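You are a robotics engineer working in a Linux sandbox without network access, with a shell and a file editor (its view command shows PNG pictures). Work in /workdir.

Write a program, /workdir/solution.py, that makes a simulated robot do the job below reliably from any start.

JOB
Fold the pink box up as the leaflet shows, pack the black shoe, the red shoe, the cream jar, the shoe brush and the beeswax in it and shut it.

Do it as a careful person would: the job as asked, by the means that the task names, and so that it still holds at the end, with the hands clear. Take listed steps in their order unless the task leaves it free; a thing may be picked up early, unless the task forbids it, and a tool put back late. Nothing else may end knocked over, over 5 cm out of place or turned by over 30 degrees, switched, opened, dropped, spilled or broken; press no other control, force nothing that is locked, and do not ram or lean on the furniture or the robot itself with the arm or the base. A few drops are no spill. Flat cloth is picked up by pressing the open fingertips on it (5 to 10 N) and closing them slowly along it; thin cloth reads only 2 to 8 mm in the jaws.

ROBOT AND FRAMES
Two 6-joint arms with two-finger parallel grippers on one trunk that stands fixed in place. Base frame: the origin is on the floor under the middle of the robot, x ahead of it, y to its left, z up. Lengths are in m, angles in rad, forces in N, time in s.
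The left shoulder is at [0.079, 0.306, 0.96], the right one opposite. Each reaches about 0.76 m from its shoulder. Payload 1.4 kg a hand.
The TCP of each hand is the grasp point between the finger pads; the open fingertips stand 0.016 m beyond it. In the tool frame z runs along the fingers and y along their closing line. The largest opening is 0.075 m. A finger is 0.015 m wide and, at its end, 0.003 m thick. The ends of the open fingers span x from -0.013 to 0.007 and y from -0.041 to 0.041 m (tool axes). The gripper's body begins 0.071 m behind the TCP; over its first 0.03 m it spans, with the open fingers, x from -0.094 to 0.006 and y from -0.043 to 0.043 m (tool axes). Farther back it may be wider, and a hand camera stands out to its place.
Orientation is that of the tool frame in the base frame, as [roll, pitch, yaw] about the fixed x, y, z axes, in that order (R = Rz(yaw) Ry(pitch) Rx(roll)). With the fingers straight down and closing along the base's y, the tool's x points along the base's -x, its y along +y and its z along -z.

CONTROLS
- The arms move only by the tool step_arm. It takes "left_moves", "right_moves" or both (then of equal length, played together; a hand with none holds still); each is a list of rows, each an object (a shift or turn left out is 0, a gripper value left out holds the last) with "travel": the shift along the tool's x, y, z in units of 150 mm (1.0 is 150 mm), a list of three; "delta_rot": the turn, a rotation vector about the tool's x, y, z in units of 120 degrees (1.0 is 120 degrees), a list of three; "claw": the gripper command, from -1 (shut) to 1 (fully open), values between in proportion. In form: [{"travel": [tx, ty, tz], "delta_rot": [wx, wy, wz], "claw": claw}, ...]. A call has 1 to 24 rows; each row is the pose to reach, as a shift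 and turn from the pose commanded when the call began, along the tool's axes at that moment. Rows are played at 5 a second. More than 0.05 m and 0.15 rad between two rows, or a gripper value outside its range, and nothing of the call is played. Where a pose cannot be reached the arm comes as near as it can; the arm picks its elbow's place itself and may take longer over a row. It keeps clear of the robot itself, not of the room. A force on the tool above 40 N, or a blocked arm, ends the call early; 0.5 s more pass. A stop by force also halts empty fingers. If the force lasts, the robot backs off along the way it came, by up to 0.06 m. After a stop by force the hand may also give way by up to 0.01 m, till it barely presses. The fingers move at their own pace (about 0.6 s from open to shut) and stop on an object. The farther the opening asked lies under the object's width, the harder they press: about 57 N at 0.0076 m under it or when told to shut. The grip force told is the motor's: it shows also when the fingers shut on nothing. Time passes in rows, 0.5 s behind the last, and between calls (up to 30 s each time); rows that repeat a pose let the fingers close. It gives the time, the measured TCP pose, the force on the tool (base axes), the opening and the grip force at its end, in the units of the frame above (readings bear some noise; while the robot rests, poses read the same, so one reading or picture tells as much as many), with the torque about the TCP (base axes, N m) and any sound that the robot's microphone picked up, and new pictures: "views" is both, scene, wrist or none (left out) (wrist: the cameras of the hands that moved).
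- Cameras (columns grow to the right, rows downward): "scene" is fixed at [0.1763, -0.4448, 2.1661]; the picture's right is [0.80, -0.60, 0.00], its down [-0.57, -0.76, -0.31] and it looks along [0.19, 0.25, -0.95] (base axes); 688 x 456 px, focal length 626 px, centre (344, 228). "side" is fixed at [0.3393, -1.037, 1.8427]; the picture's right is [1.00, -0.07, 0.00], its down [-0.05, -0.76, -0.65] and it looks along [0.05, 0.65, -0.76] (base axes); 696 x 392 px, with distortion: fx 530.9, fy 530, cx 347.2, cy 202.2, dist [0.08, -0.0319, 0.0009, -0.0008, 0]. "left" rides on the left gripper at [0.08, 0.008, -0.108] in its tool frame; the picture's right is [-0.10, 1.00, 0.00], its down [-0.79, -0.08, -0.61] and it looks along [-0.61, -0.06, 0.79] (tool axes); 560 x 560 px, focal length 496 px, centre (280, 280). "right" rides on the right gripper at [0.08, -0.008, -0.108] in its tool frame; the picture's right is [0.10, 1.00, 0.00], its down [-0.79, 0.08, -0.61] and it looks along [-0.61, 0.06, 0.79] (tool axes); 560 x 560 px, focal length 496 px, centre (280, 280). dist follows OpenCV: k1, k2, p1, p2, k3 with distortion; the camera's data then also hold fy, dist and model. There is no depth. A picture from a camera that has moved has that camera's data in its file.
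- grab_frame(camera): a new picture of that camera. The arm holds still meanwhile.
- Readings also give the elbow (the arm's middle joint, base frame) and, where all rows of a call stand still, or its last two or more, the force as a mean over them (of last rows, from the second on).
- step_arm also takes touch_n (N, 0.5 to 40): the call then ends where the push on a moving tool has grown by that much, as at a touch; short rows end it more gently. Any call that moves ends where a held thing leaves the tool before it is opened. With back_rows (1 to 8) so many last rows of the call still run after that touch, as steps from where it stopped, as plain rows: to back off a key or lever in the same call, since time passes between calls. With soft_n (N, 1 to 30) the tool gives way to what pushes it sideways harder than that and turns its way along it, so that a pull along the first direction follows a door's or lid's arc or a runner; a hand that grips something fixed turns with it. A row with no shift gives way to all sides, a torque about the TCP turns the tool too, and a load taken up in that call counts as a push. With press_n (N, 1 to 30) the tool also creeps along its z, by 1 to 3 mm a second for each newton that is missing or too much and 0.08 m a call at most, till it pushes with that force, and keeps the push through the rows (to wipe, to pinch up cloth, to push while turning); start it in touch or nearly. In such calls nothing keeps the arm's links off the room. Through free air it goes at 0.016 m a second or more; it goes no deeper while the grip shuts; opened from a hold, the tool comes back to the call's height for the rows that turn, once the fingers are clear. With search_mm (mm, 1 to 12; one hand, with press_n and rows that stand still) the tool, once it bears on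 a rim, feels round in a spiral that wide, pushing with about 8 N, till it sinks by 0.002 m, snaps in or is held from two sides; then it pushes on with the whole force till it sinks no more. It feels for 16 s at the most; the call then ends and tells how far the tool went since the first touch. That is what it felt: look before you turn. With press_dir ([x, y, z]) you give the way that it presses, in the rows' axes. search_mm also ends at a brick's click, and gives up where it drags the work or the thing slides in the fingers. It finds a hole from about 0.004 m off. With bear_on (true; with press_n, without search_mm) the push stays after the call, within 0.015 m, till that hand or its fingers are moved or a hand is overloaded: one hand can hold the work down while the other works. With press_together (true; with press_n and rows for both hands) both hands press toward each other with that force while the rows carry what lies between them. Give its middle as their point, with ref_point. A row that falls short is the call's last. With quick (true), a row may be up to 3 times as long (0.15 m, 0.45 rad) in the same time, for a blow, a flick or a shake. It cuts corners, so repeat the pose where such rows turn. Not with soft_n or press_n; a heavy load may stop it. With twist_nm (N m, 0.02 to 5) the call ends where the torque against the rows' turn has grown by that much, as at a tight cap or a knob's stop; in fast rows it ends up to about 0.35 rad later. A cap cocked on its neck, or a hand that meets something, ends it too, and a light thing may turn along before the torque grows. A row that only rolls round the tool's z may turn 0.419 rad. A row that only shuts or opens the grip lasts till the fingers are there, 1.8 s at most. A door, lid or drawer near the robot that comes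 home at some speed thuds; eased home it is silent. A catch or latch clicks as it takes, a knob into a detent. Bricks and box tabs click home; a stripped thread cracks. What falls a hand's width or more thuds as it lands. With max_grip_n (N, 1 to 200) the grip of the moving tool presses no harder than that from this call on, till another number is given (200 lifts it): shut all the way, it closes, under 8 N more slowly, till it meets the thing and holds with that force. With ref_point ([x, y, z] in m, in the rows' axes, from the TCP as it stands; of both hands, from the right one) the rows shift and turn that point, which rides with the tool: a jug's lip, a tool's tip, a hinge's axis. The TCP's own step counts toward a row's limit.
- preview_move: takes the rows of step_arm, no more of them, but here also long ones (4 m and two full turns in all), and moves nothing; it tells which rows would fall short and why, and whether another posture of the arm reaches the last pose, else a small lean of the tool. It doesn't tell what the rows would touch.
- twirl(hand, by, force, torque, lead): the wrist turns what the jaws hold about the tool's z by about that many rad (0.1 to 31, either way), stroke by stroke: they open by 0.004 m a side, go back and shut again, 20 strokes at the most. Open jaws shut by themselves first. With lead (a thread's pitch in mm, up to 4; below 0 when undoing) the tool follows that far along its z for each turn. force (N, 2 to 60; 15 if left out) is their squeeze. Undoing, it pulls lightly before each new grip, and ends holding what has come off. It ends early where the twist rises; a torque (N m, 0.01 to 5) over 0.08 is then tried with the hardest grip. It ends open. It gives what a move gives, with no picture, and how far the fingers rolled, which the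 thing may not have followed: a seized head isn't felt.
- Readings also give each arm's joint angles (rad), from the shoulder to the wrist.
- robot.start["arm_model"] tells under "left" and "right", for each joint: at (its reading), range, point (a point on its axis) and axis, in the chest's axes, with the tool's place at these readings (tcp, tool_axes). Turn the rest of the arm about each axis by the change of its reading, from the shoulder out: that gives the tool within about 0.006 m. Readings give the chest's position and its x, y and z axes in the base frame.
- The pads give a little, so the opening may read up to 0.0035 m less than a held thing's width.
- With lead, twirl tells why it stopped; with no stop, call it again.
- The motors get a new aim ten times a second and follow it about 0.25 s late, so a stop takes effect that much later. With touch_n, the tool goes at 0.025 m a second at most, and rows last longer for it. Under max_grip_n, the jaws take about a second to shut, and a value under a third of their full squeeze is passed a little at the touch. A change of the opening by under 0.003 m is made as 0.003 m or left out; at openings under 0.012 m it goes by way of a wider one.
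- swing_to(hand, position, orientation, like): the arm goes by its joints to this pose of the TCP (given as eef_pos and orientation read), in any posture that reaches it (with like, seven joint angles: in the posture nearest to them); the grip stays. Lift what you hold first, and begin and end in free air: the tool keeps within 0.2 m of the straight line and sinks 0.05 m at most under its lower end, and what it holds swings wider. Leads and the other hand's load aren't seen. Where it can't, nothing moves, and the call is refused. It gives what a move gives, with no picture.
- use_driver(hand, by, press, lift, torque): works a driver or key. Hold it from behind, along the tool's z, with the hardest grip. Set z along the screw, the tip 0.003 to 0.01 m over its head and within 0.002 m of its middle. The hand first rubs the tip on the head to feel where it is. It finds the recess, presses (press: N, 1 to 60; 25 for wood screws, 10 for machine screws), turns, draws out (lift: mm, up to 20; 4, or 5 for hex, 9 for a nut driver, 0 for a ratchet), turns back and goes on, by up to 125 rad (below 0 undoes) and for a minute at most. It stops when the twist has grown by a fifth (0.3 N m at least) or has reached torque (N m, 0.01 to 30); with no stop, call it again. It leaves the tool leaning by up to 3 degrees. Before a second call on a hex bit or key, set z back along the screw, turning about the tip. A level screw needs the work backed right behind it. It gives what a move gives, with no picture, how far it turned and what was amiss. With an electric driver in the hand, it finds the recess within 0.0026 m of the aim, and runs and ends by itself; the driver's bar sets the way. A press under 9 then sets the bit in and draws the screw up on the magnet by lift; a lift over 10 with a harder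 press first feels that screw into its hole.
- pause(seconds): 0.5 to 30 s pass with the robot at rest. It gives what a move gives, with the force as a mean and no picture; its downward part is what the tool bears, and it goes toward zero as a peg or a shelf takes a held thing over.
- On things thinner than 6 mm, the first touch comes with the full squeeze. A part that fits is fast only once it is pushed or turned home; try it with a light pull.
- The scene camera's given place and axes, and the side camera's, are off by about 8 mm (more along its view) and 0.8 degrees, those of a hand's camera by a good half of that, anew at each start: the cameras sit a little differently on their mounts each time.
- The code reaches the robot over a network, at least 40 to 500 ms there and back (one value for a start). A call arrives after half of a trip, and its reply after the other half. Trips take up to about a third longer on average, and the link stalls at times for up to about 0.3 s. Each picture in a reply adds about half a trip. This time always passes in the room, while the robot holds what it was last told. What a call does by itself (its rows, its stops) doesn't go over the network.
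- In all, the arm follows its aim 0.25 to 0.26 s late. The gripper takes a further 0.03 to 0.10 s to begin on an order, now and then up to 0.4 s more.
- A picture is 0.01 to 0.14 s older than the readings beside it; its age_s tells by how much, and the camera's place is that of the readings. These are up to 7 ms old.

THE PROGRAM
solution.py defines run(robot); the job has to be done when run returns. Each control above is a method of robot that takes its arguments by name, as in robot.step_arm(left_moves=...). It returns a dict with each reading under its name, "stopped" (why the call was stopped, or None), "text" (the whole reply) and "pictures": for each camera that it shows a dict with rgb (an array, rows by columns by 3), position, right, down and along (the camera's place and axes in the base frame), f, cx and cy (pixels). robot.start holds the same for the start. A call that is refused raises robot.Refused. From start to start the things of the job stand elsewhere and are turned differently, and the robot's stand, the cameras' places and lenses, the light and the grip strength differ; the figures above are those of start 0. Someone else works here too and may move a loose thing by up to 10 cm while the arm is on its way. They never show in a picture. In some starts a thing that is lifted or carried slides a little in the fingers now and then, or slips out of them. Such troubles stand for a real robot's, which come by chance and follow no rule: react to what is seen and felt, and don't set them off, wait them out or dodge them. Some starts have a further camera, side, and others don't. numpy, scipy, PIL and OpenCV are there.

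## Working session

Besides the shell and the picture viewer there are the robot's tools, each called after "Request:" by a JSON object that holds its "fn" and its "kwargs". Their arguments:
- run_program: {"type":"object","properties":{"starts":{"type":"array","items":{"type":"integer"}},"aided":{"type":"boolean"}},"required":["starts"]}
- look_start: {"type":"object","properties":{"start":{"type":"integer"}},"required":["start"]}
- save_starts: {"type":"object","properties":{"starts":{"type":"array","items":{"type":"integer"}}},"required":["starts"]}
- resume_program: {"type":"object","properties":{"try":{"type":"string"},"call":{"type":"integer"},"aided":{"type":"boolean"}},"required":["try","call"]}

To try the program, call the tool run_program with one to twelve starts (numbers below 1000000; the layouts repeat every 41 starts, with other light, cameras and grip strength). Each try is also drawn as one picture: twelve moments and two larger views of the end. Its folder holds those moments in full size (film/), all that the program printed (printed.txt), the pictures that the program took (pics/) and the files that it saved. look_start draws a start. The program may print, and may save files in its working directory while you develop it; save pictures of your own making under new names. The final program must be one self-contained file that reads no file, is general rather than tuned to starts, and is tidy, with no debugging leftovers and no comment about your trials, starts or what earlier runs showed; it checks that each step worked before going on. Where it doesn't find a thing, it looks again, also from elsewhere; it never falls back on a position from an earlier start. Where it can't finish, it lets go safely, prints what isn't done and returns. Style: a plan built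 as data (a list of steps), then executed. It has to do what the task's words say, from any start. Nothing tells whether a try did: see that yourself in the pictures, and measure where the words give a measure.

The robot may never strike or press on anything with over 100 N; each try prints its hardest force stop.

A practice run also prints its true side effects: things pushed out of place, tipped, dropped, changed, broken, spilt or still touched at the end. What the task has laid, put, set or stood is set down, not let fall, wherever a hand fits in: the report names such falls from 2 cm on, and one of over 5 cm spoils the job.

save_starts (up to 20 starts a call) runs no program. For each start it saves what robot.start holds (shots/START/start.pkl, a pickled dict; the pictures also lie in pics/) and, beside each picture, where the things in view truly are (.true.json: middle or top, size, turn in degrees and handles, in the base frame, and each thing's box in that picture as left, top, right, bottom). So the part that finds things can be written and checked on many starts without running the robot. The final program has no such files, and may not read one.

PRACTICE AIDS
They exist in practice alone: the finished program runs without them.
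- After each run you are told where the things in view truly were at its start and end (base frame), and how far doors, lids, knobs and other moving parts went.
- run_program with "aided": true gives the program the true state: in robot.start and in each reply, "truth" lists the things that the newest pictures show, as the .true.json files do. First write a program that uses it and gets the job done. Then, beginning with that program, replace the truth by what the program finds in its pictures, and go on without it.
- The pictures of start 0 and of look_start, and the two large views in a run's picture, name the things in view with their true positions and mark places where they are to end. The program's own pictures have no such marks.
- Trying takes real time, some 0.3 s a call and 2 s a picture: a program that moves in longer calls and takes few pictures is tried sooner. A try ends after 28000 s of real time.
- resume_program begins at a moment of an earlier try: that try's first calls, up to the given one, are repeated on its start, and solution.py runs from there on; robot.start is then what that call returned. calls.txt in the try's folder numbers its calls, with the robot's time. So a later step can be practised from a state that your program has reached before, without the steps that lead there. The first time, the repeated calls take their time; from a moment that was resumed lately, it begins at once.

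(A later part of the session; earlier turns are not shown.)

```bash
cd /workdir && cat src/g_fold.py
```

```text
# ---------------------------------------------------------------- folding

def check_box(cell, hands, *ways):
    """Make sure from close by, else from above, that the box has not been moved, and let the ways follow it."""
    world, before = cell.world, cell.world.box()
    world.doubt_box(2, 0.7)
    seen = any(world.see_box(cell.look(hand)) > 0.6 for hand in hands) or world.see_box(cell.look("scene")) > 0.5
    print("  check", hands, seen, apart(world.box(), before))  #D
    expect(seen and (apart(world.box(), before) < (12, 4)).all(), "the box is not where it was")
    for way in ways:
        way.follow(before, world.box())


def take_hold(hold):
    hold.arm.move(hold.at(45), hold.at(28))
    hold.arm.settle(1.5)
    hold.arm.move(*hold.prelude(), hold.at(8), hold.at(3), hold.at(0), *[hold.at(0, 1)] * 3, step=10)
    show("hold", hold)
    expect(length(hold.miss()) < 12 and hold.arm.gap() > 1, "the hand did not get hold of the box")


def let_go(hold):
    hold.arm.move(*[hold.at(0)] * 3, hold.at(15), hold.at(60), step=15)


def take_places(cell, way, hold=None):
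    """Bring the working hand over its place, and let the other one hold the box."""
    park(cell, OTHER[way.arm.hand])
    travel(way.arm, Pose(way.outline()[0].tool, OPEN))
    if hold:
        travel(hold.arm, hold.at(60))
        check_box(cell, [hold.arm.hand, way.arm.hand], way, hold)
        take_hold(hold)
    check_box(cell, [way.arm.hand] + ([hold.arm.hand] if hold else []), way)


@contextlib.contextmanager
def in_place(cell, way, hold=None):
    take_places(cell, way, hold)
    yield way.arm
    if hold:
        let_go(hold)
    park(cell, OTHER[way.arm.hand])


def swept(angles, name, *stages, without=()):
    """The box's points at all stages of a crease's turn."""
    fixed = set(PANELS) - set(family(name))
    return np.concatenate([surface(angles, without)] + [surface({**angles, name: stage}, fixed) for stage in stages])


class SideStroke(Finger):
    """The outer finger's pad lifts a side wall by its edge."""

    WIDTH, YIELD, FIRM, LEAN, GAP = 41.1, 5.7, 11.0, 4.0, 74.0

    def beside(self, height, force=(0, 0), off=5.0):
        return self.at(self.WIDTH + off, height - CARD / 2, self.LEAN, self.GAP, force)

    def along_arc(self, angle, rest, overlap, most):
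        """The pose with the wall at an angle, its edge so far up the pad, and the force that this takes."""
        need = self.YIELD * np.clip((angle - rest) / (18 + 0.4 * rest), 0, 1)
        inward = min(most, max(need, 2.0) / max(sin(angle), 0.01))
        lift = (need - inward * sin(angle)) / max(cos(angle), 0.3)
        x, z = self.WIDTH * cos(angle) + CARD / 2 * sin(angle), self.WIDTH * sin(angle) - CARD / 2 * cos(angle)
        return self.at(x, z - overlap, self.LEAN, self.GAP, (-inward, lift))

    def outline(self):
        return [self.beside(60), self.along_arc(0, 0, 0, self.FIRM), self.along_arc(24, 0, 0, self.FIRM),
                self.along_arc(45, 5, 3, 8), self.along_arc(70, 5, 3, 8)]


def lift_side_ways(angles, name):
    frame, outward = crease_frame(angles, name), np.sign(CREASE[name][0, 3])
    strokes = [SideStroke(frame, sense, pitch) for sense in (1, -1) for pitch in (-30, -20, -10, 0, 10, 20)]
    holding = holds([(-outward * x, 0) for x in (20, 45, 70)], (-35, -15, 0, 15, 35), (2 * outward, 0, -23))
    return [(Ways(strokes, surface(angles, family(name))), Ways(holding, swept(angles, name, 70)))]


def touch_table(finger, above, down):
    """Set the fingertip on the table, and take the height read there for the table's."""
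    finger.arm.move(above)
    finger.arm.settle()
    finger.arm.move(Pose(down.tool, down.gap, at=down.at), down, step=5)
    if -1.5 < finger.miss()[2] < 5:
        finger.frame = shift(z=finger.miss()[2]) @ finger.frame


def meet_edge(stroke, force):
    """Push the finger against the flap's edge, and take the place where it stops for the edge's. Tells if it does stop."""
    touch_table(stroke, stroke.beside(10), stroke.beside(0, (0, -2)))
    stroke.arm.move(stroke.beside(0, (-3, -3), 0), stroke.beside(0, (-force, -2), 0), step=6)
    if length(stroke.miss()[:2]) > 16:
        return False
    stroke.frame = shift(*np.clip(stroke.miss()[:2], -10, 10)) @ stroke.frame
    stroke.arm.move(stroke.beside(0, (-force, -2), 0), step=6)
    show("anch", stroke)
    return True


def lift_side(cell, name, stroke, hold):
    """A first, short stroke leaves the edge a little off the table, so that the second gets under it."""
    with in_place(cell, stroke, hold) as arm:
        frame = stroke.frame
        cell.world.set_angle(name, 0, 15)
        for angle in range(10, 39, 4) if meet_edge(stroke, stroke.FIRM) else ():
            arm.move(stroke.along_arc(angle, 0, 0, stroke.FIRM), step=3)
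            show(angle, stroke)
            if stroke.push()[0] > -6:
                arm.move(stroke.at(10, 30, stroke.LEAN, stroke.GAP))
            if stroke.place()[1] > stroke.WIDTH * sin(23) - CARD / 2:
                break
        stroke.frame = frame
        arm.move(stroke.beside(12), step=12)
        if not meet_edge(stroke, 8):
            arm.move(stroke.beside(0))
        arm.move(*[stroke.along_arc(angle, 5, 3, 8) for angle in range(10, 71, 5)], step=3)
        show("up", stroke)
        lifted = stroke.push()[0] < -2.5
        stroke.frame = frame
        arm.move(stroke.at(stroke.place()[0], 35, stroke.LEAN, stroke.GAP), stroke.beside(35), stroke.beside(60), step=10)
        expect(lifted, f"the {name} slipped off the finger")
        cell.world.set_angle(name, 43, 5)


class Clamp(Finger):
    """The jaws take a raised flap from its free edge and turn it round its crease; the table holds the rest flat."""

    RADIUS, PEAK = 18.0, 152.0

    def around(self, angle, inner=0.0, outer=0.0, back=0.0, press=0.0):
        """The tool in line with the flap at an angle, the pads so far to its inner and outer side."""
        radius = self.RADIUS + back
        return self.at(radius * cos(angle) + outer * sin(angle), radius * sin(angle) - outer * cos(angle),
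                       90 - angle, inner + outer, (0, -press))

    def astride(self, back=0.0):
        return self.around(80, 8, 39, back)

    def outline(self):
        return [self.astride(60), self.astride(-6), self.around(110), self.around(self.PEAK, press=3)]


def bend_side_ways(angles, name):
    frame = crease_frame(angles, name)
    clamps = [Clamp(frame, sense, pitch) for sense in (1, -1) for pitch in (-40, -30, -20, -10, 0, 10, 20)]
    return [(Ways(clamps, surface(angles, family(name))), None)]


def bend_side(cell, name, clamp):
    """Bend a side far over, so that it springs back to upright. Jaws that have only its rim take it again, deeper."""
    back = np.clip(20 * sin(cell.world.angle(name)) - clamp.RADIUS, -9, 0)
    with in_place(cell, clamp) as arm:
        arm.move(clamp.astride(60), clamp.astride(30))
        arm.settle(1.5)
        arm.move(clamp.astride(back))
        show("astride", clamp)
        cell.world.set_angle(name, 0, 30)
        arm.move(*[clamp.around(80, 8, outer, back) for outer in (30, 22, 14)])
        for _ in range(3):
            arm.move(*[clamp.around(80, half, half, back) for half in (8, 4, 0, 0, 0)])
            show("clamped", clamp)
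            expect(arm.squeeze() or arm.gap() > 1, f"the {name} is not between the jaws")
            arm.move(*[clamp.around(angle, press=3) for angle in np.linspace(85, clamp.PEAK, 11)], turn=7)
            expect(arm.squeeze() or arm.gap() > 1, f"the {name} slipped from the jaws")
            if arm.gap() < 4 and clamp.place()[1] < 17.5:
                cell.call("pause", seconds=7)
                cell.creased.add(name)
            show("over", clamp)
            arm.move(*[clamp.around(angle) for angle in range(135, 84, -10)], *[clamp.around(85, 12, 12)] * 3)
            if name in cell.creased:
                break
            back = -2
        for crease in family(name):
            cell.world.set_angle(crease, 85 if crease == name else -13, 4)
        arm.move(clamp.around(85, 12, 12, 60))
        show("rel", clamp)


def mix(before, after, share):
    return {name: angle + (after[name] - angle) * share for name, angle in before.items()}


class Grip(Way):
    """The jaws take a flap and lead it from where it stands over a peak, and back to where it will rest.

    With no pitch the tool points at the crease, else partly along it. To spare the wrist it may start rolled ahead
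    of the flap, which the jaws then bring round as they shut.
    """

    def __init__(self, name, stages, sense, pitch, ahead, spot, play):
        self.name, self.spot, self.pitch, self.sense, self.ahead, self.play = name, spot, pitch, sense, ahead, play
        self.start, self.peak, self.rest = stages
        self.taken = {**self.start, name: self.start[name] + ahead}
        self.turn = rz(pitch) @ pose_of(np.c_[(0, sense, 0), (0, 0, -sense), (-1, 0, 0)])
        self.frame, self.cost = np.eye(4), ahead / 15

    def at(self, angles, play=0.0, back=0.0):
        lead, pivot = max(self.taken[self.name] - angles[self.name], 0), 8 * cos(self.pitch)
        flap = self.frame @ crease_frame(angles, self.name) @ ry(-angles[self.name]) @ shift(*self.spot)
        return Pose(flap @ shift(pivot) @ ry(-lead) @ shift(-pivot) @ self.turn @ shift(z=-TIP - back), 2 * play + 0.5 * lead)

    def through(self, before, after, count):
        return [self.at(mix(before, after, share)) for share in np.linspace(0, 1, count)]

    def outline(self):
        return [self.at(self.start, self.play, 50), self.at(self.start, self.play), *self.through(self.taken, self.peak, 4),
                self.at(self.rest, 10, 50)]


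def grip_ways(angles, name, peak, places, play, touched, holding, held=()):
    """Ways to grip a flap at places given as (pitch, spot), and to hold the box meanwhile."""
    peak = {**angles, **peak}
    rest = {**mix(peak, angles, 0.6), name: 0.635 * (peak[name] - 11)}
    grips = [Grip(name, (angles, peak, rest), sense, pitch, ahead, spot, play)
             for sense in (1, -1) for pitch, spot in places for ahead in (0, 25, 50)]
    stages = [mix(angles, peak, share) for share in (0, 0, 0, 1 / 3, 2 / 3, 1)] + [rest]
    return [(Ways(grips, [surface(stage, touched) for stage in stages]),
             Ways(holding, np.concatenate([surface(stage, held) for stage in stages[2:6]])))]


def ear_ways(angles, name):
    outward, up = np.sign(CREASE[name][0, 3]), np.sign(crease_frame(angles, name)[2, 1])
    places = [(up * pitch, (33 - 6 * cos(pitch), up)) for pitch in (60, 75, 90, 105, 120)]
    spots = [(-outward * x, y) for x, y in ((65, 0), (80, 175), (0, 200), (70, -125))]
    side = PANELS[name][0]
    return grip_ways({**angles, side: 88}, name, {name: 153}, places, 17, (name, side), holds(spots, (-45, 0, 45, 90), (0, 0, -8)))


def wing_ways(angles, name):
    up = np.sign(CREASE[name][0, 3])
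    places = [(up * pitch, (16 + 8 * sin(pitch), up * 18 * sin(pitch))) for pitch in (20, 40, 55, 70, 85)]
    return grip_ways(angles, name, {name: 150, "back wall": min(angles["back wall"], 30)}, places, 13, [name], front_pinches(-75, -40, 0, 40, 75), FRONT)


def flap_ways(angles, name):
    places = [(pitch, (15 + 6 * abs(sin(pitch)), 85 * np.sign(pitch) * (abs(pitch) > 35))) for pitch in range(-75, 76, 15)]
    return grip_ways(angles, name, {name: 118, "back wall": min(angles["back wall"], 20)}, places, 13, [name], front_pinches(-75, -40, 0, 40, 75), FRONT)


def turn_flap(cell, name, grip, hold):
    with in_place(cell, grip, hold) as arm:
        arm.move(*[grip.at(grip.start, grip.play, 50)] * 2, grip.at(grip.start, grip.play, 30))
        arm.settle(1.5)
        arm.move(*[grip.at(grip.start, play) for play in (grip.play, 9, 4)], *grip.through(grip.start, grip.taken, 5),
                 *[grip.at(grip.taken)] * 3, step=10)
        show("clamped", grip)
        expect(arm.squeeze(), f"the {name} is not between the jaws")
        cell.world.set_angle(name, 40, 20)
        arm.move(*grip.through(grip.taken, grip.peak, 12), turn=7)
        expect(arm.squeeze(), f"the {name} slipped from the jaws")
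        cell.call("pause", seconds=5)
        cell.creased.add(name)
        show("over", grip)
        arm.move(*grip.through(grip.peak, grip.rest, 6), *[grip.at(grip.rest, 10)] * 2, grip.at(grip.rest, 10, 50), turn=7)
        show("rel", grip)
        for crease in lineage(name):
            cell.world.set_angle(crease, grip.rest[crease], 5)


class Roll(Finger):
    """The inner fingertip lifts the front wall by the inner wall's edge, pushes it over and presses it down inside."""

    WIDTH, TORQUE, BACK, GAP, LEAN = 87.6, 270.0, 2.7, 55.0, -2.0
    TOP, TOP_WIDTH = 41.1, 6.6

    def tip(self, x, z, force=(0, 0), gap=GAP, lean=LEAN):
        return self.at(x, z, lean, gap, force, inner=True)

    def beside(self, height, force=(0, 0), off=5.0):
        return self.tip(self.WIDTH + self.BACK + off, height - CARD / 2, force)

    def rising(self, angle, overlap, rest=None, peak=45):
        """The three panels rise as one, their edge so far up the finger's back; rest is where they spring back to."""
        need = np.interp(angle, (0, 22, 40, 85), (0, 300, 310, 220)) / self.WIDTH
        inward = min(8.0, max(need, 2.0) / max(sin(angle), 0.01))
        if rest:
            need *= np.clip((angle - rest) / (peak - rest), 0, 1)
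            inward = need / sin(angle)
        lift = (need - inward * sin(angle)) / max(cos(angle), 0.3)
        x, z = self.WIDTH * cos(angle) + CARD / 2 * sin(angle), self.WIDTH * sin(angle) - CARD / 2 * cos(angle)
        return self.tip(x + self.BACK + 0.17 * overlap, z - overlap, (-inward, lift))

    def tipping(self, angle, overlap, more=0.0):
        """The front wall stands against the sides, and the inner wall tips over by an angle."""
        radius = self.WIDTH - self.TOP - overlap
        along, across = np.array([-sin(angle), cos(angle)]), np.array([-cos(angle), -sin(angle)])
        x, z = (self.BACK, self.TOP) + radius * along - CARD / 2 * across
        force = np.interp(angle, (0, 28, 90), (0, 255, 210)) / radius + more
        ease = np.interp(angle, (45, 80), (0, 1))
        return self.tip(x + 2 * ease, z, (1.3 * ease - force * cos(angle), -force * sin(angle)))

    def tipped(self):
        """The angle to which the finger has tipped the inner wall."""
        x, z = self.place() - (self.BACK, self.TOP)
        return bearing(z, -x)

    def astride(self, gap, z, press=0.0):
        """The jaws lie round the doubled wall."""
        return self.tip(-4.5 - max(gap - 9, 0) / 2, z, (0, -press), gap, 0)

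    def outline(self):
        return [self.beside(60), self.rising(0, 0), self.rising(45, 3), self.tipping(28, 8), self.tipping(60, 8),
                self.tip(-30, 31, (1, -10), 42, 0), self.tip(-8, 5, (0, -22), 0, 0)]


def roll_ways(angles, name):
    frame = crease_frame(angles, name)
    rolls = [Roll(frame, sense, pitch) for sense in (1, -1) for pitch in (-30, -20, -10, 0, 10, 20)]
    holding = holds([(x, 45) for x in (-35, 0, 35)], (70, 90, 110), (0, -3, -22))
    return [(Ways(rolls, surface(angles, FRONT)), Ways(holding, swept(angles, name, 90)))]


def loosen_front(roll):
    """Each stroke leaves the edge higher, so that the next gets farther under it."""
    arm, frame = roll.arm, roll.frame
    meet_edge(roll, 7)
    arm.move(*[roll.rising(angle, 0) for angle in (6, 12, 18, 20, 18, 12, 6)], roll.beside(4, (-2, 0), 0), roll.beside(4), step=4)
    show("rel", roll)
    roll.frame = frame
    meet_edge(roll, 5)
    arm.move(*[roll.rising(angle, 3) for angle in range(5, 46, 5)], step=5)
    show(45, roll)
    expect(roll.push()[0] < -1.5, "the front wall slipped off the finger")
    arm.move(*[roll.rising(angle, 3, 20) for angle in range(40, 9, -10)], step=10)


def raise_front(roll, rest, bent):
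    """Stand the front wall up from the angle at which it rests, and tip the inner wall over from how far it is bent."""
    arm, overlap = roll.arm, 9 + 0.16 * bent
    arm.move(roll.beside(6), step=10)
    arm.move(*[roll.rising(angle, overlap, rest, rest + 22) for angle in (*range(12, 61, 4), *range(65, 96, 5))], step=8)
    show(95, roll)
    for last in range(30, 91, 15):
        arm.move(*[roll.tipping(angle, 9) for angle in (last - 10, last - 5, last)], step=5)
        show(("tip", last, "%.0f" % roll.tipped()), roll)
        for more in (1.5, 3, 4.5):      # where the ears hold the wall back, the push must stay square to it
            if roll.tipped() < last - 10:
                arm.move(*[roll.tipping(roll.tipped() + lead, 9, more) for lead in (4, 8, 12)], step=5)
                show(("more", more, "%.0f" % roll.tipped()), roll)
        arm.cell.world.set_angle("wall top", max(0.635 * (roll.tipped() - 22), bent), 7)
        expect(last <= bent + 20 or length(roll.push()) > 3, "the inner wall slipped off the finger")
        expect(roll.tipped() > last - 18, "the inner wall is caught on an ear")


def latch_front(cell, roll):
    """Press the inner wall down, pinch it home, and push it down under a light grip till its tabs click."""
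    arm, clicks = roll.arm, cell.clicks
    for x, z, force in ((-30, 36, 8), (-30, 31, 10), (-28, 25, 10), (-26, 19, 9), (-23, 13, 7), (-23, 13, 10), (-23, 13, 13)):
        arm.move(roll.tip(x, z, (1, -force), 42, 0), step=4)
        show(("down", z), roll)
        if roll.place()[1] < 17:
            break
    expect(roll.place()[1] < 26, "the inner wall does not go down into the box")
    for gap in (26, 20, 14):
        arm.move(*[roll.tip(1.5 - gap, 10, (0, 0), gap, 0)] * 2, step=4)
    for grip in (15, 13, 16, 14, 18, 12):
        with contextlib.suppress(Stuck):
            if arm.gap() > 10:
                arm.move(*[roll.astride(0, 10)] * 6, *[roll.astride(0, 5, 22)] * 4, step=4, max_grip_n=200)
                show("pinched", roll)
            if cell.clicks < clicks + 2:
                arm.move(*[roll.astride(0, 10)] * 2, *[roll.astride(20, 13)] * 4, step=4)
                arm.move(*[roll.astride(0, 13)] * 8, step=4, max_grip_n=grip)
                arm.move(*[roll.astride(0, 5, 22)] * 4, step=4)
                show(("pushed", grip, arm.reading("grasp_force")), roll)
        if cell.clicks >= clicks + 2:
            for crease, angle in (("front wall", 90), ("wall top", 80), ("inner wall", 100)):
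                cell.world.set_angle(crease, angle, 0.05)
            break
    arm.move(roll.astride(0, 6), *[roll.astride(28, 8)] * 4, step=4, max_grip_n=200)
    expect(cell.clicks >= clicks + 2, "the inner wall's tabs did not click into their slots")
    arm.move(roll.astride(28, 70))
    show("rel", roll)


def roll_front(cell, name, roll, hold):
    world = cell.world
    rest, bent = world.angle(name), max(world.angle("wall top"), 0)
    with in_place(cell, roll, hold):
        world.set_angle(name, 20, 30)
        if rest < 14:
            loosen_front(roll)
        for end in ENDS:
            world.set_angle(f"{end} side", 88, 5)
        raise_front(roll, max(rest, 18), bent)
        latch_front(cell, roll)


class LidStroke(Finger):
    """The back of the shut fingers goes under the edge of the lid's flap and raises lid and back wall."""

    WIDTH, TILT, MOST = 201.5, 8.0, 96.0

    def beside(self, height):
        return self.at(self.WIDTH + 12, height, 30, 0.0)

    def under(self, angle, rest=0.0):
        """The edge lies on the fingers' back at an angle; rest is where the lid springs back to."""
        need, overlap = np.interp(angle, (rest, rest + 26, 100), (0, 260, 220)) / self.WIDTH, 20.0
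        lean, slant = np.interp(angle, (20, 80), (30, 10)), max(angle, 35)
        x = self.WIDTH * cos(angle) + 6 - overlap * sin(lean)
        return self.at(x, self.WIDTH * sin(angle) - overlap * cos(lean), lean, 0.0, (-need * cos(90 - slant), need * sin(90 - slant)))

    def outline(self):
        return [self.beside(70), self.beside(3)] + [self.under(angle) for angle in (10, 35, 60, 80, self.MOST)]


def raise_lid_ways(angles, name):
    frame = crease_frame(angles, name)
    strokes = [LidStroke(frame, sense, pitch, along) for sense in (1, -1) for pitch in (-30, -15, 0, 15) for along in (-60, 0, 60)]
    return [(Ways(strokes, surface(angles, family(name))),
             Ways(front_pinches(-60, 0, 60, height=15), swept({**angles, "lid": 22}, name, 20, 45, 70, 86, without=FRONT)))]


def raise_lid(cell, name, stroke, hold):
    """The holding hand tips the box, so that the lid's edge comes off the table."""
    with in_place(cell, stroke, hold) as arm:
        toe = hold.frame @ shift(y=-72.2)
        hold.arm.move(hold.at(0, 1).moved(toe @ rx(stroke.TILT) @ inverse(toe)), turn=2)
        show("tilt", hold)
        arm.move(*[stroke.beside(70)] * 2, stroke.beside(25))
        arm.settle(1.5)
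        arm.move(stroke.beside(3), stroke.under(7), step=8)
        show("under", stroke)
        cell.world.set_angle(name, 0, 30)
        arm.move(*[stroke.under(angle) for angle in range(10, 35, 4)], step=10)
        show(34, stroke)
        expect(stroke.push()[0] < -0.7, "the fingers did not get under the lid")
        hold.arm.move(hold.at(0, 1), turn=2)
        arm.move(*[stroke.under(angle) for angle in np.arange(36, stroke.MOST + 1, 4)], step=16)
        show("top", stroke)
        cell.call("pause", seconds=3)
        arm.move(*[stroke.under(angle, 54) for angle in range(92, 41, -5)], step=20)
        arm.move(Pose(shift(z=50) @ arm.goal.tool))
        show("back", stroke)
        cell.world.set_angle(name, 42, 15)
        cell.world.set_angle("lid", 1, 2)
```

```bash
cd /workdir && cat src/i_move.py src/j_shut.py
```

```text
# ---------------------------------------------------------------- moving the box

def glide(stops):
    """The box's poses, at most 20 mm and 5 degrees apart, on the straight ways between places."""
    stops = np.array(stops)
    legs = [np.linspace(a, b, int(max(length((b - a)[:2]) / 20, abs(b - a)[2] / 5)) + 2)[1:] for a, b in zip(stops, stops[1:])]
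    return box_at(*np.concatenate([stops[:1], *legs]).T)


def box_room(cell, boxes):
    """The room that the box has at some poses: to the fixtures, to the robot, and before it tips off the table."""
    points = apply(boxes, surface(cell.world.angles(), lowest=0)[::2])
    rooms = [cKDTree(cell.fixtures).query(points, distance_upper_bound=40)[0] - 5, distance_to(BEAM, points),
             length(points[..., :2]) - COLUMN, cell.inside_table(apply(boxes, [(0, 0, 0), (0, 55, 0)])) - 30]
    return np.min([room.min(-1) for room in rooms], 0)


class Routes:
    """The ways on which the box has room to go from where it is: straight, or by a spot on which it is turned."""

    def __init__(self, cell):
        self.cell, self.start, self.spans = cell, place_of(cell.world.box()), {}
        self.least = min(10, box_room(cell, cell.world.box()) - 2)

    def clear(self, boxes):
        return box_room(self.cell, boxes) >= self.least

    def span(self, spot):
        """The least and the greatest turn that the box can make on a spot."""
        if spot not in self.spans:
            self.spans[spot] = 1, -1
            if self.clear(glide([self.start, (*spot, self.start[2])])).all():
                clear = self.clear(box_at(*spot, self.start[2] + np.arange(0, 361, 6)))
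                self.spans[spot] = 6 - 6 * np.cumprod(clear[::-1]).sum(), 6 * np.cumprod(clear).sum() - 6
        return self.spans[spot]

    def to(self, goal):
        """The box's poses on the shortest way to a goal, if there is one."""
        start, goal, options = self.start, place_of(goal), []
        turn = wrap(goal[2] - start[2])
        for turn in (turn, turn - np.copysign(360, turn)):
            options += [(turn, None)] + [(turn, spot) for spot in itertools.product(range(250, 501, 25), range(-240, 241, 40))]

        def stops(turn, spot):
            return np.array([start] + ([(*spot, start[2]), (*spot, start[2] + turn)] if spot else []) + [(*goal[:2], start[2] + turn)])

        for turn, spot in sorted(options, key=lambda option: length(np.diff(stops(*option), axis=0) * (1, 1, 4)).sum()):
            if spot is None or self.span(spot)[0] <= turn <= self.span(spot)[1]:
                if self.clear(glide(stops(turn, spot)[-2:])).all():
                    return glide(stops(turn, spot))


class Press:
    """Shut fingertips that press on a spot of the flat blank and take it along."""

    FORCE, DRAG = 9.0, 0.4
    SPOTS = [(panel.format(end), (sign * x, y)) for sign, end in zip((-1, 1), ENDS) for panel, x, y in (
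        ("inner wall", 100, -140), ("front wall", 105, -91), ("{} front ear", 142, -94), ("{} back ear", 142, 88),
        ("back wall", 105, 88), ("{} wing", 133, 175), ("lid", 95, 130), ("lid", 95, 215), ("lid flap", 85, 252))]

    def __init__(self, arm, spot, lean):
        self.arm, self.spot, self.lean = arm, np.array([*spot, CARD]), lean

    def at(self, box, height=0.0, way=None):
        """Over the spot, or pressing on it and dragging it some way."""
        point, end = apply(box, self.spot) + (0, 0, height), np.array([-FINGER_END * np.sign(self.lean), 0, TIP])
        force = (0, 0, 0) if way is None else self.FORCE * (self.DRAG * unit(way) - (0, 0, 1))
        return Pose(shift(*point) @ upright(self.arm.hand, point, self.lean) @ shift(*-end), 0.0, force, end)

    def along(self, boxes):
        return [self.at(box, 0, way) for box, way in zip(boxes, np.gradient(apply(boxes, self.spot), axis=0))]


def best_slide(cell, boxes):
    """The two presses that can take the blank farthest through a row of poses, and how many poses that is."""
    angles, options = cell.world.angles(), {}
    flat = [spot for panel, spot in Press.SPOTS if apply(unfold(np.eye(4), angles)[panel], (*spot, 0))[2] < 1.5]
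    for hand, arm in cell.arms.items():
        presses = [Press(arm, spot, lean) for spot in flat for lean in (0, 15, 30)]
        poses = stack([stack([press.at(boxes[0], 60), *press.along(boxes)]) for press in presses])
        room, filled = sweep(arm, poses, cell.fixtures)
        room[:, 1:] = np.minimum(room[:, 1:], hand_clearance(inverse(boxes) @ poses.tool[:, 1:], poses.gap[:, 1:], surface(angles)))
        options[hand] = list(zip(presses, np.minimum.accumulate(room, 1), filled))
    pairs = []
    for (this, this_room, these), (that, that_room, those) in itertools.product(*options.values()):
        span, room = length(this.spot - that.spot), np.minimum(this_room, that_room)
        if span > 150 and room[2] > 5:
            cost = max(300 - span, 0) / 15 + (this.lean + that.lean) / 10
            pairs.append(((room > 5).sum() - 1, min(room[room > 5][-1], 12) - cost, [this, that], these, those))
    best = (1, 0, None)
    for count, score, presses, these, those in sorted(pairs, key=lambda pair: pair[:2], reverse=True):
        if count > best[0]:
            clear = np.minimum.accumulate(between(these, those)) > 12
            best = max(best, (min(count, clear.sum() - 1), score, presses), key=lambda option: option[:2])
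    return best[0], best[2]


def slide(cell, presses, boxes):
    def move(poses, **options):
        cell.move({press.arm: poses(press) for press in presses}, **options)

    park(cell)
    for press in presses:
        travel(press.arm, press.at(boxes[0], 60))
    check_box(cell, HANDS)
    move(lambda press: [press.at(boxes[0], 8)], step=20)
    move(lambda press: [press.at(boxes[0]), press.at(boxes[0], 0, np.zeros(3)), press.along(boxes)[0]], step=6)
    move(lambda press: press.along(boxes)[1:], step=11)
    cell.world.set_box(boxes[-1], 8, 3)
    move(lambda press: [press.at(boxes[-1], 0, np.zeros(3)), press.at(boxes[-1]), Pose(raised(press.arm, press.at(boxes[-1]).tool, 60))], step=12)


def best_pinch(cell, boxes, ways):
    best = (1, -np.inf, None)
    for arm in cell.arms.values():
        rooms = dict(zip(ways.ways, ways.room))
        for count, box in enumerate(boxes, 1):
            rooms = {way: min(room, rooms[way]) for way, room, _ in ways.open_to(arm, box, cell.fixtures) if way in rooms and room > 5}
            if not rooms:
                break
            way = max(rooms, key=lambda way: rooms[way] - way.cost)
            best = max(best, (count, rooms[way] - way.cost, way.given(arm, boxes[0])), key=lambda option: option[:2])
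    return best[0], best[2]


def best_carry(cell, boxes):
    """How far through a row of poses a pinch can take the box, and that pinch. The latched front wall is the best handle."""
    angles = cell.world.angles()
    sides = [f"{end} side" for end in ENDS if angles[f"{end} side"] > 75]
    if angles["inner wall"] > 80:
        count, pinch = best_pinch(cell, boxes, Ways(front_pinches(-95, -50, 0, 50, 95), np.r_[surface(angles, sides + FRONT), cell.contents()]))
        if count >= min(len(boxes), 3):
            return count, pinch
    walls = [crease_frame(angles, name) @ ry(4) @ shift(y=y, z=30 if cell.packed else 23) @ rz(90) for name in sides for y in (-35, 0, 35)]
    return best_pinch(cell, boxes, Ways(pinches(Pinch, walls), np.r_[surface(angles, sides), cell.contents()]))


def carry(cell, pinch, boxes):
    with in_place(cell, pinch) as arm:
        take_hold(pinch)
        start = inverse(cell.world.box())
        arm.move(*[pinch.at(0, 1).moved(box @ start) for box in boxes[1:]], step=14, turn=5)
        arm.settle(1.5)
        pinch.frame = boxes[-1]
        cell.world.set_box(boxes[-1], 6, 2)
        let_go(pinch)


def bring_box(cell, goal):
    """Take the box to a goal leg by leg: by a wall if one stands, else by pressing on it."""
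    for _ in range(8):
        if (apart(cell.world.box(), goal) < (10, 4)).all():
            return
        boxes = Routes(cell).to(goal)
        expect(boxes is not None, "the box has no way to where it should go")
        walled = any(cell.world.angle(f"{end} side") > 75 for end in ENDS)
        count, means = (best_carry if walled else best_slide)(cell, boxes)
        expect(count > 1, "the hands cannot move the box on")
        print("== leg", place_of(boxes[0]), place_of(boxes[count - 1]), count, "of", len(boxes), means.arm.hand if walled else [(p.spot[:2], p.lean) for p in means])  #D
        start, leg = inverse(boxes[0]), boxes[:count]
        poses = [means.at(0).moved(box @ start) for box in leg] if walled else [pose for press in means for pose in press.along(leg)]
        if not make_room(cell, Space(cell, boxes, poses)):
            (carry if walled else slide)(cell, means, leg)
        survey(cell)
    raise Stuck("the box does not get to where it should go")


# ---------------------------------------------------------------- shutting the lid

class Sweep(Way):
    """The fingers' slanted edges raise the lid and hook over its rim; then their tips press it down."""

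    WALL, LID, TORQUE, GAP = 41.1, 128.1, 240.0, 50.0
    RAMP, HOOK = np.array([-24.0, 0, -8]), np.array([-45.0, 0, -31])

    def __init__(self, angles, phase):
        self.frame, self.rest, self.phase = crease_frame(angles, "back wall"), angles["back wall"] + angles["lid"], phase
        self.reach, self.misfelt = 54.0, 1.5

    def at(self, spot, x, z, lean, force):
        return Pose(self.frame @ shift(x, 0, z) @ ry(lean) @ rz(180) @ DOWN @ shift(*-spot), self.GAP,
                    self.frame[:3, :3] @ (force[0], 0, force[1]), spot)

    def behind(self, angle):
        """The lid and the back wall rise as one."""
        radius, spot = self.WALL + self.LID + 1, self.RAMP + (self.HOOK - self.RAMP) * np.clip((angle - 72) / 24, 0, 1)
        need = self.TORQUE / radius * np.clip((angle - self.rest) / 25, 0, 1)
        return self.at(spot, radius * cos(angle), radius * sin(angle), np.clip(95 - angle, 0, 45), (-need * sin(angle), need * cos(angle)))

    def hooked(self, slope):
        """Pushing down the lid keeps the box from sliding."""
        need, along = self.TORQUE / self.LID, np.interp(slope, (50, 75), (2, 5))
        force = along * cos(slope) - need * sin(slope), -along * sin(slope) - need * cos(slope)
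        return self.at(self.HOOK, -(self.LID + 1) * cos(slope), self.WALL + (self.LID + 1) * sin(slope), np.interp(slope, (38, 56), (-12, 0)), force)

    def on_lid(self, slope, lean=45, back=-0.3, down=4.5):
        slope += self.misfelt * min(slope / 8, 1)
        off = CARD / 2 + FINGER_END * abs(sin(lean - slope))
        x, z = off * sin(slope) - self.reach * cos(slope), self.WALL + self.reach * sin(slope) + off * cos(slope)
        return self.at(np.array([0, 0, TIP]), x, z, lean, (back, -down))

    def feel_lid(self, lean=45):
        """The lid's slope, and how far along it the fingertips stand. They sink in a little as they press."""
        x, _, z = apply(inverse(self.frame) @ self.arm.tool(), (0, 0, TIP)) - (0, 0, self.WALL)
        off = CARD / 2 + FINGER_END * abs(sin(lean - bearing(-x, z))) - 0.19 * length(self.arm.push())
        return bearing(-x, z) - bearing(np.hypot(x, z), off) - self.misfelt, np.hypot(x, z)

    def outline(self):
        start = self.behind(self.rest - 10)
        return [[Pose(shift(z=60) @ start.tool, self.GAP), start, self.behind(70), self.behind(98), self.hooked(78)],
                [self.hooked(56), self.hooked(36), self.on_lid(30, -12), self.on_lid(27, 15), self.on_lid(0, 0, 0, 13)],
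                [self.on_lid(25), self.on_lid(7, 45, -4.5, 12)]][self.phase]


class Shoehorn(Finger):
    """The back of a finger folds the lid's flap in by its edge, and guides that down behind the front wall."""

    STAGES = ((24, 2, 56, 0.5), (24, -5, 54, 2.6), (23, -11, 52, 3.5), (21, -16, 50, 3.9))      # the lid's slope, x, z, push
    DESCENT = ((17, -16, 43, 3.9), (13, -15, 38, 3.7), (9, -14, 38, 3.2))

    def tip(self, x, z, push=0.0):
        return self.at(x + 2.7, z, 20, 60.0, (-push, 0), inner=True)

    def holds_flap(self):
        """Whether the finger is behind the front wall with the flap against it."""
        return -25 < self.place()[0] < -7.5 and self.push()[0] < -1.8

    def outline(self):
        return [self.tip(32, 95), self.tip(22, 57), self.tip(*self.STAGES[-1][1:]), self.tip(*self.DESCENT[1][1:])]


def shut_ways(angles, _):
    walls, frame = surface(angles, family("back wall") + FRONT), crease_frame(angles, "front wall")
    horns = [Shoehorn(frame, sense, pitch) for sense in (1, -1) for pitch in (-30, -20, -10, 0, 10, 20)]
    helps = (Ways(front_pinches(-100, -70, 70, 100), surface({**angles, "back wall": 90, "lid": 12}, FRONT)), None,
             Ways(horns, surface({**angles, "back wall": 90, "lid": 77}, FRONT + ["lid", "lid flap"])))
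    return [(Ways([Sweep(angles, phase)], walls), help) for phase, help in enumerate(helps)]


def lower_lid(cell, sweep, pinch):
    """Bring the lid up and over till its flap hangs just above the front wall."""
    arm, (top, start) = sweep.arm, sweep.outline()[:2]
    arm.move(top, top, top.toward(start, 0.5))
    arm.settle(1.5)
    arm.move(start, step=12)
    arm.move(*[sweep.behind(angle) for angle in np.linspace(sweep.rest - 6, 98, 18)], sweep.hooked(80), step=10)
    show("hooked", sweep)
    expect(arm.push()[2] < -1.8, "the fingers did not hook over the lid's rim")
    cell.world.set_angle("back wall", 90, 1)
    cell.world.set_angle("lid", 12, 3)
    let_go(pinch)
    park(cell, pinch.arm.hand)
    arm.move(*[sweep.hooked(slope) for slope in (74, 68, 62, 56, 52, 48, 44, 40, 36)], step=6)
    show(36, sweep)
    arm.move(*[sweep.on_lid(*stage) for stage in ((33, -12), (32, -12), (31, 0), (30, 15), (29, 30), (28, 45))], step=6)
    show(29, sweep)
    cell.world.set_angle("lid", 62, 3)


def lead_lid(cell, sweep, horn, slope, x, z, push, within=2.0):
    """Bring the lid to a slope, with the force that this turns out to take, and the other hand to a place.

    While that pushes, the lid is not eased: the box would slide.
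    """
    for _ in range(5):
        down = sweep.press + 0.7 * push
        cell.move({sweep.arm: [sweep.on_lid(slope, 45, -0.3 - max(0.75 * push, 0.38 * down - 1), down)],
                   horn.arm: [horn.tip(x, z, push)]}, step=4, turn=3)
        off = sweep.feel_lid()[0] - slope
        show(("A", slope, "%.1f %.1f" % (off, down)), sweep); show("   B", horn)  #D
        off = max(off, 0) if push else off
        sweep.press = np.clip(sweep.press + np.clip(0.45 * off, -3, 3), -2, 18)
        if abs(off) < within:
            return True
    return False


def see_lid(cell, sweep, horn):
    """Let both hands follow the box, which may have slid, and learn by how much the lid's slope is misfelt."""
    world, before, view = cell.world, cell.world.box(), cell.look(horn.arm.hand)
    world.set_angle("lid", 180 - world.angle("back wall") - sweep.feel_lid()[0], 3)
    world.doubt_box(2, 0.7)
    trial = copy.deepcopy(world)
    if trial.see_box(view) < 0.7:
        trial = copy.deepcopy(world)
        trial.set_angle("back wall", 87, 2)
        trial.set_angle("lid", world.angle("lid") + 5, 6)
        trial.set_box(trial.box(trial.search_box(view, 32, 6, grain=4)), 6, 2)
        if trial.see_box(view, wider=(30, 20)) < 0.6:
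            return
    world.state, world.covariance = trial.state, trial.covariance
    for way in (sweep, horn):
        way.follow(before, world.box())
    seen = 180 - world.angle("back wall") - world.angle("lid")
    sweep.misfelt = np.clip(sweep.misfelt + sweep.feel_lid()[0] - seen, -1, 5)


def steer_flap_in(cell, sweep, horn):
    """One hand presses the lid down while the other holds its flap in. Tells whether that has gone inside."""
    sweep.reach, sweep.press = sweep.feel_lid()[1], 3.5
    lead_lid(cell, sweep, horn, 24, 22, 57, 0, within=1.5)
    horn.arm.settle()
    for stage in horn.STAGES:
        lead_lid(cell, sweep, horn, *stage)
    for more in (1, 2):
        if horn.place()[0] > -10:
            lead_lid(cell, sweep, horn, *np.add(horn.STAGES[-1], (0, 0, 0, more)))
    inside = all(horn.holds_flap() and lead_lid(cell, sweep, horn, *stage, within=3.5) for stage in horn.DESCENT[:-1])
    if inside:      # the lid goes on down only as far as the finger lets it
        lead_lid(cell, sweep, horn, *horn.DESCENT[-1])
    x, z = horn.place()
    horn.arm.move(horn.tip(x - 2.7, z, 1.5), horn.tip(x + 2, max(z, 52)), horn.tip(32, 75), step=5)
    show(("out", inside), sweep)
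    return inside


def press_home(sweep):
    """Press the lid right down and ease off. Tells whether it stays down."""
    arm = sweep.arm
    arm.move(sweep.on_lid(4, 20, 0, 12), sweep.on_lid(0, 0, 0, 13), sweep.on_lid(0, 0, 0, 13), step=4)
    show("home", sweep)
    arm.cell.call("pause", seconds=5)
    arm.move(sweep.on_lid(0, 0, 0, 0.1), sweep.on_lid(16, 0, 0, 0.1), step=3)
    arm.cell.call("pause", seconds=3)
    show("eased", sweep)
    return arm.push()[2] > -1.5


def tuck_flap(cell, sweep, horn):
    """The lid would spring open if it were let go, so it stays under the fingers till its flap is in and holds it."""
    for _ in range(4):
        with contextlib.suppress(Stuck, cell.robot.Refused):
            travel(horn.arm, horn.outline()[0])
            see_lid(cell, sweep, horn)
            print("  lid felt", sweep.feel_lid(), "mis %.1f" % sweep.misfelt, believed(cell.world), truebox())  #D
            if steer_flap_in(cell, sweep, horn):
                park(cell, horn.arm.hand)
                if press_home(sweep):
                    break
        sweep.arm.astray = horn.arm.astray = 0.0
        sweep.arm.move(sweep.on_lid(26, 45, -2, 3), step=4)
        if sweep.feel_lid()[0] < 16:
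            break
    sweep.arm.move(Pose(shift(z=50) @ sweep.arm.goal.tool), step=8)


def shut_lid(cell, _, sweep, pinch, *later):
    world, before, horn = cell.world, cell.world.box(), later[-1]
    take_places(cell, sweep, pinch)
    horn.follow(before, world.box())
    try:
        lower_lid(cell, sweep, pinch)
        tuck_flap(cell, sweep, horn)
        for crease, angle in (("back wall", 88), ("lid", 93), ("lid flap", 86)):
            world.set_angle(crease, angle, 1.5)
        park(cell)
        view = cell.look("scene")
        find_box(world, view)
        print("  lid covers %.2f" % world.card_share(view, "lid"))  #D
        expect(world.card_share(view, "lid") > 0.95, "the lid has come open again")
    except (Stuck, cell.robot.Refused):
        world.set_angle("back wall", 50, 12)
        world.set_angle("lid", 0.6 * world.angle("lid"), 20)
        raise
```

```bash
cd /workdir && cat src/d_things.py; cat t_hope.py
```

```text
# ---------------------------------------------------------------- seeing the table and what stands on it

def _prism(outline, *heights):
    return [(x, y, z) for x, y in outline for z in heights]


def _oblong(half_length, half_width):
    return [(half_length, half_width), (-half_length, half_width), (-half_length, -half_width), (half_length, -half_width)]


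def _circle(radius):
    return [(radius * cos(angle), radius * sin(angle)) for angle in range(0, 360, 15)]


def _symmetric(half):
    return half + [(x, -y) for x, y in half]


# A colour is ranges of redness, yellowness and brightness, against the table's.
SHOE = (_prism([(-54, 6), (-44, 13), (20, 19), (42, 12), (56, -3), (44, -18), (24, -22), (-44, -12), (-54, -6)], 3, 12)
        + _prism(_symmetric([(-57, 3), (-45, 13), (5, 14), (32, 4)]), 27))
INSOLE = (((0.01, 0.14), (-0.09, 0.06), (0.55, 9)),
          [_prism(_symmetric([(-54, 7), (-44, 14), (-14, 15)]), 27), _prism(_symmetric([(-8, 15), (3, 12), (14, 7)]), 27)])
LABEL = (((-0.06, 0.09), (-0.1, 0.1), (0.5, 9)), [_prism(_circle(17), 30)])

# Each thing's telling colour, the part that has it, the patches on top that have another, and its symmetry in degrees.
LOOKS = {"black shoe": (((-1, 0.1), (-1, 1), (-1, 0.56)), SHOE, INSOLE, 360),
         "red shoe": (((0.26, 1), (-0.2, 0.15), (0.1, 9)), SHOE, INSOLE, 360),
         "cream jar": (((-0.1, 0.25), (0.065, 1), (0.15, 9)), _prism(_circle(22), 22, 30), LABEL, 1),
         "shoe brush": (((0.04, 0.2), (0.08, 0.28), (0.4, 9)), _prism(_oblong(42, 13), 12, 25), (None, []), 180),
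         "beeswax": (((0, 0.22), (0.27, 1), (0.15, 9)), _prism(_oblong(25, 15), 0, 22), (None, []), 180)}
SURE = {"black shoe": 0.42, "red shoe": 0.4, "cream jar": 0.36, "shoe brush": 0.6, "beeswax": 0.6}     # matches good enough
LIKELY = {name: 0.7 * match for name, match in SURE.items()}                                        # where a thing is expected

# The leaflet leans back; three of its drawings tell its place (up its face, and to the left).
LEAFLET_FACE = ry(-58)
LEAFLET_DRAWINGS = np.array([[(44, 200), (81, 149), (67, 109), (20, 159)], [(43, 80), (86, 21), (69, -26), (13, 33)],
                             [(78, -106), (78, -145), (12, -145), (12, -106)]])
LEAFLET = np.r_[apply(LEAFLET_FACE, grid(np.linspace(0, 297, 16), np.linspace(-212, 212, 22), [0])),
                grid(range(20, 161, 20), (-212, 212), [0])]


def from_above(view, world, image, xs, ys, height=0.0):
    """An image resampled on a level plane over the table, its rows along x."""
    points = np.stack(np.meshgrid(xs, ys, [TABLE + height], indexing="ij"), -1)[:, :, 0]
    pixels = view.pixels(apply(inverse(world.camera(view)), points)).astype(np.float32)
    return cv2.remap(image, pixels[..., 0], pixels[..., 1], cv2.INTER_LINEAR)


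def match_thing(view, world, name, centre, reach, yaws, grain, floor):
    """The best match (0 to 1) of a thing's look round a place, and the thing's pose there."""
    colour, body, (patch_colour, patches), _ = LOOKS[name]
    half, height = int((THINGS[name][0] / 2 + 28) / grain), floor + THINGS[name][2] - 3
    steps = np.arange(-half - reach // grain, half + reach // grain + 1) * grain
    in_view, coloured, pale = (from_above(view, world, image, centre[0] + steps, centre[1] + steps, height)
                               for image in (view.unhidden, view.votes(colour), view.votes(patch_colour or colour)))
    eye = world.camera(view)[:3, 3] - (*centre, TABLE)

    def drawn(points, yaw):
        rays = apply(shift(z=floor) @ rz(yaw), points) - eye
        spots = (eye + rays * (height - eye[2]) / rays[:, 2:])[:, 1::-1] / grain + half
        hull = cv2.convexHull(np.round(16 * spots).astype(np.int32))
        return cv2.fillConvexPoly(np.zeros((2 * half + 1,) * 2, np.uint8), hull, 1, shift=4)

    def share(votes, part):
        """The share of a part that has the votes, of as much of it as is in view; under half of it is too little."""
        part = (part / part.sum()).astype(np.float32)
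        seen = 1 if in_view.all() else np.maximum(cv2.matchTemplate(in_view, part, cv2.TM_CCORR), 0.5)
        return cv2.matchTemplate(votes, part, cv2.TM_CCORR) / seen / 2 + 0.5

    best = (0.0, None)
    for yaw in yaws if (coloured > 0).sum() * grain ** 2 > 100 else ():
        inside, patch = drawn(body, yaw), sum(drawn(patch, yaw) for patch in patches)
        around = (cv2.distanceTransform(1 - inside, cv2.DIST_L2, 3) < 9 / grain) > inside
        scores = share(coloured, inside > patch) * share(-coloured, around) ** 2 * (share(pale, patch) if patches else 1)
        row, column = np.unravel_index(scores.argmax(), scores.shape)
        if scores[row, column] > best[0]:
            best = scores[row, column], shift(centre[0] + steps[half + row], centre[1] + steps[half + column], TABLE + floor) @ rz(yaw)
    return best


def see_thing(view, world, name, centres, reach, floor=0.0):
    """The best match of a thing within reach of some places, and its pose."""
    rough = [match_thing(view, world, name, centre, reach, range(0, LOOKS[name][3], 15), 2.0, floor) for centre in centres]
    score, pose = max(rough, key=lambda match: match[0])
    if pose is None:
        return score, pose
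    x, y, yaw = place_of(pose)
    return match_thing(view, world, name, (x, y), 10, yaw + np.arange(-12, 13, 2), 1.0, floor)


def see_table(view, world):
    """The x of the table's near edge and the y of its left one."""
    xs, ys = np.arange(130, 620, 2.0), np.arange(-500, 560, 2.0)
    redness, yellowness, brightness = np.moveaxis(from_above(view, world, view.tints, xs, ys), 2, 0)
    plain = np.where((abs(redness) < 0.08) & (yellowness < 0.06) & (brightness > 0.05), np.log(brightness + 0.01) + 3 * yellowness, np.nan)
    rises = np.nan_to_num((plain[5:] - plain[:-5])[:, ys < 280]).clip(-0.15, 0.15).sum(1) * (xs[2:-3] < world.box()[0, 3])
    near = xs[2:-3][(rises > 0.5 * rises.max()) & (rises == maximum_filter1d(rises, 9))].max() + 1
    falls = np.nan_to_num((plain[:, :-5] - plain[:, 5:])[xs > near + 10]).clip(-0.15, 0.15).sum(0)
    return near, ys[2:-3][np.argmax(abs(falls) * (ys[2:-3] > 240))] + 1


def see_leaflet(view, world):
    """The leaflet's pose and how well it matches."""
    middles = LEAFLET_DRAWINGS.mean(1, keepdims=True)
    rims = np.concatenate([LEAFLET_DRAWINGS, (LEAFLET_DRAWINGS + np.roll(LEAFLET_DRAWINGS, 1, 1)) / 2], 1) - middles
    probes = np.concatenate([(middles + rims * scale).reshape(-1, 2) for scale in (0.3, 0.75, 1.25, 1.5)])
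    probes, signs = apply(LEAFLET_FACE, np.c_[probes, np.zeros(len(probes))]), np.repeat([1, -1], len(probes) / 2)
    pink, best = np.clip((view.tints[..., 0] - 0.07) / 0.08, 0, 1), np.array([690.0, 0, 0])
    for reach, step in (((200, 320, 36), (8, 10, 4)), ((12, 14, 4), (2, 2, 0.5))):
        places = best + grid(*[np.arange(-most, most + 0.1, each) for most, each in zip(reach, step)])
        scores = sample(pink, view.pixels(apply(inverse(world.camera(view)) @ box_at(*places.T), probes))) @ signs
        best = places[scores.argmax()]
    return box_at(*best), 2 * scores.max() / len(signs)


def see_bystanders(view, world, known):
    """Points on all that is brightly coloured and not near the known points."""
    xs, ys = np.arange(150, 860, 8.0), np.arange(-760, 560, 8.0)
    redness, yellowness, brightness = np.moveaxis(from_above(view, world, view.tints, xs, ys, 28), 2, 0)
    coloured = ((redness > 0.29) | (yellowness > 0.2) | (redness < -0.15)) & (brightness > 0.3)
    spots = grid(xs, ys)[cv2.morphologyEx(coloured.astype(np.uint8), cv2.MORPH_OPEN, np.ones((3, 3))).ravel() > 0]
    spots = spots[cKDTree(known[:, :2]).query(spots)[0] > 16]
    return np.array([(x, y, TABLE + z) for x, y in spots for z in (2, 28, 55)]).reshape(-1, 3)


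import sys; sys.argv=['x']
__name__='m'
exec(open('dryrun.py').read())
for n in range(41):
    R.n=n; R.start=pickle.load(open(f'/workdir/shots/{n}/start.pkl','rb')); cell=Cell(R()); truth_world(cell,n)
    for name in THINGS:
        t=Transfers(cell,name,cell.obstacles(name))
        raw=t.hope
        if raw<11: _print(n,name,place_of(cell.things[name]),'raw %.0f'%raw,'room %.0f'%max([r for a,b,_ in t.options for r,p in b.values()],default=-1),flush=True)
```

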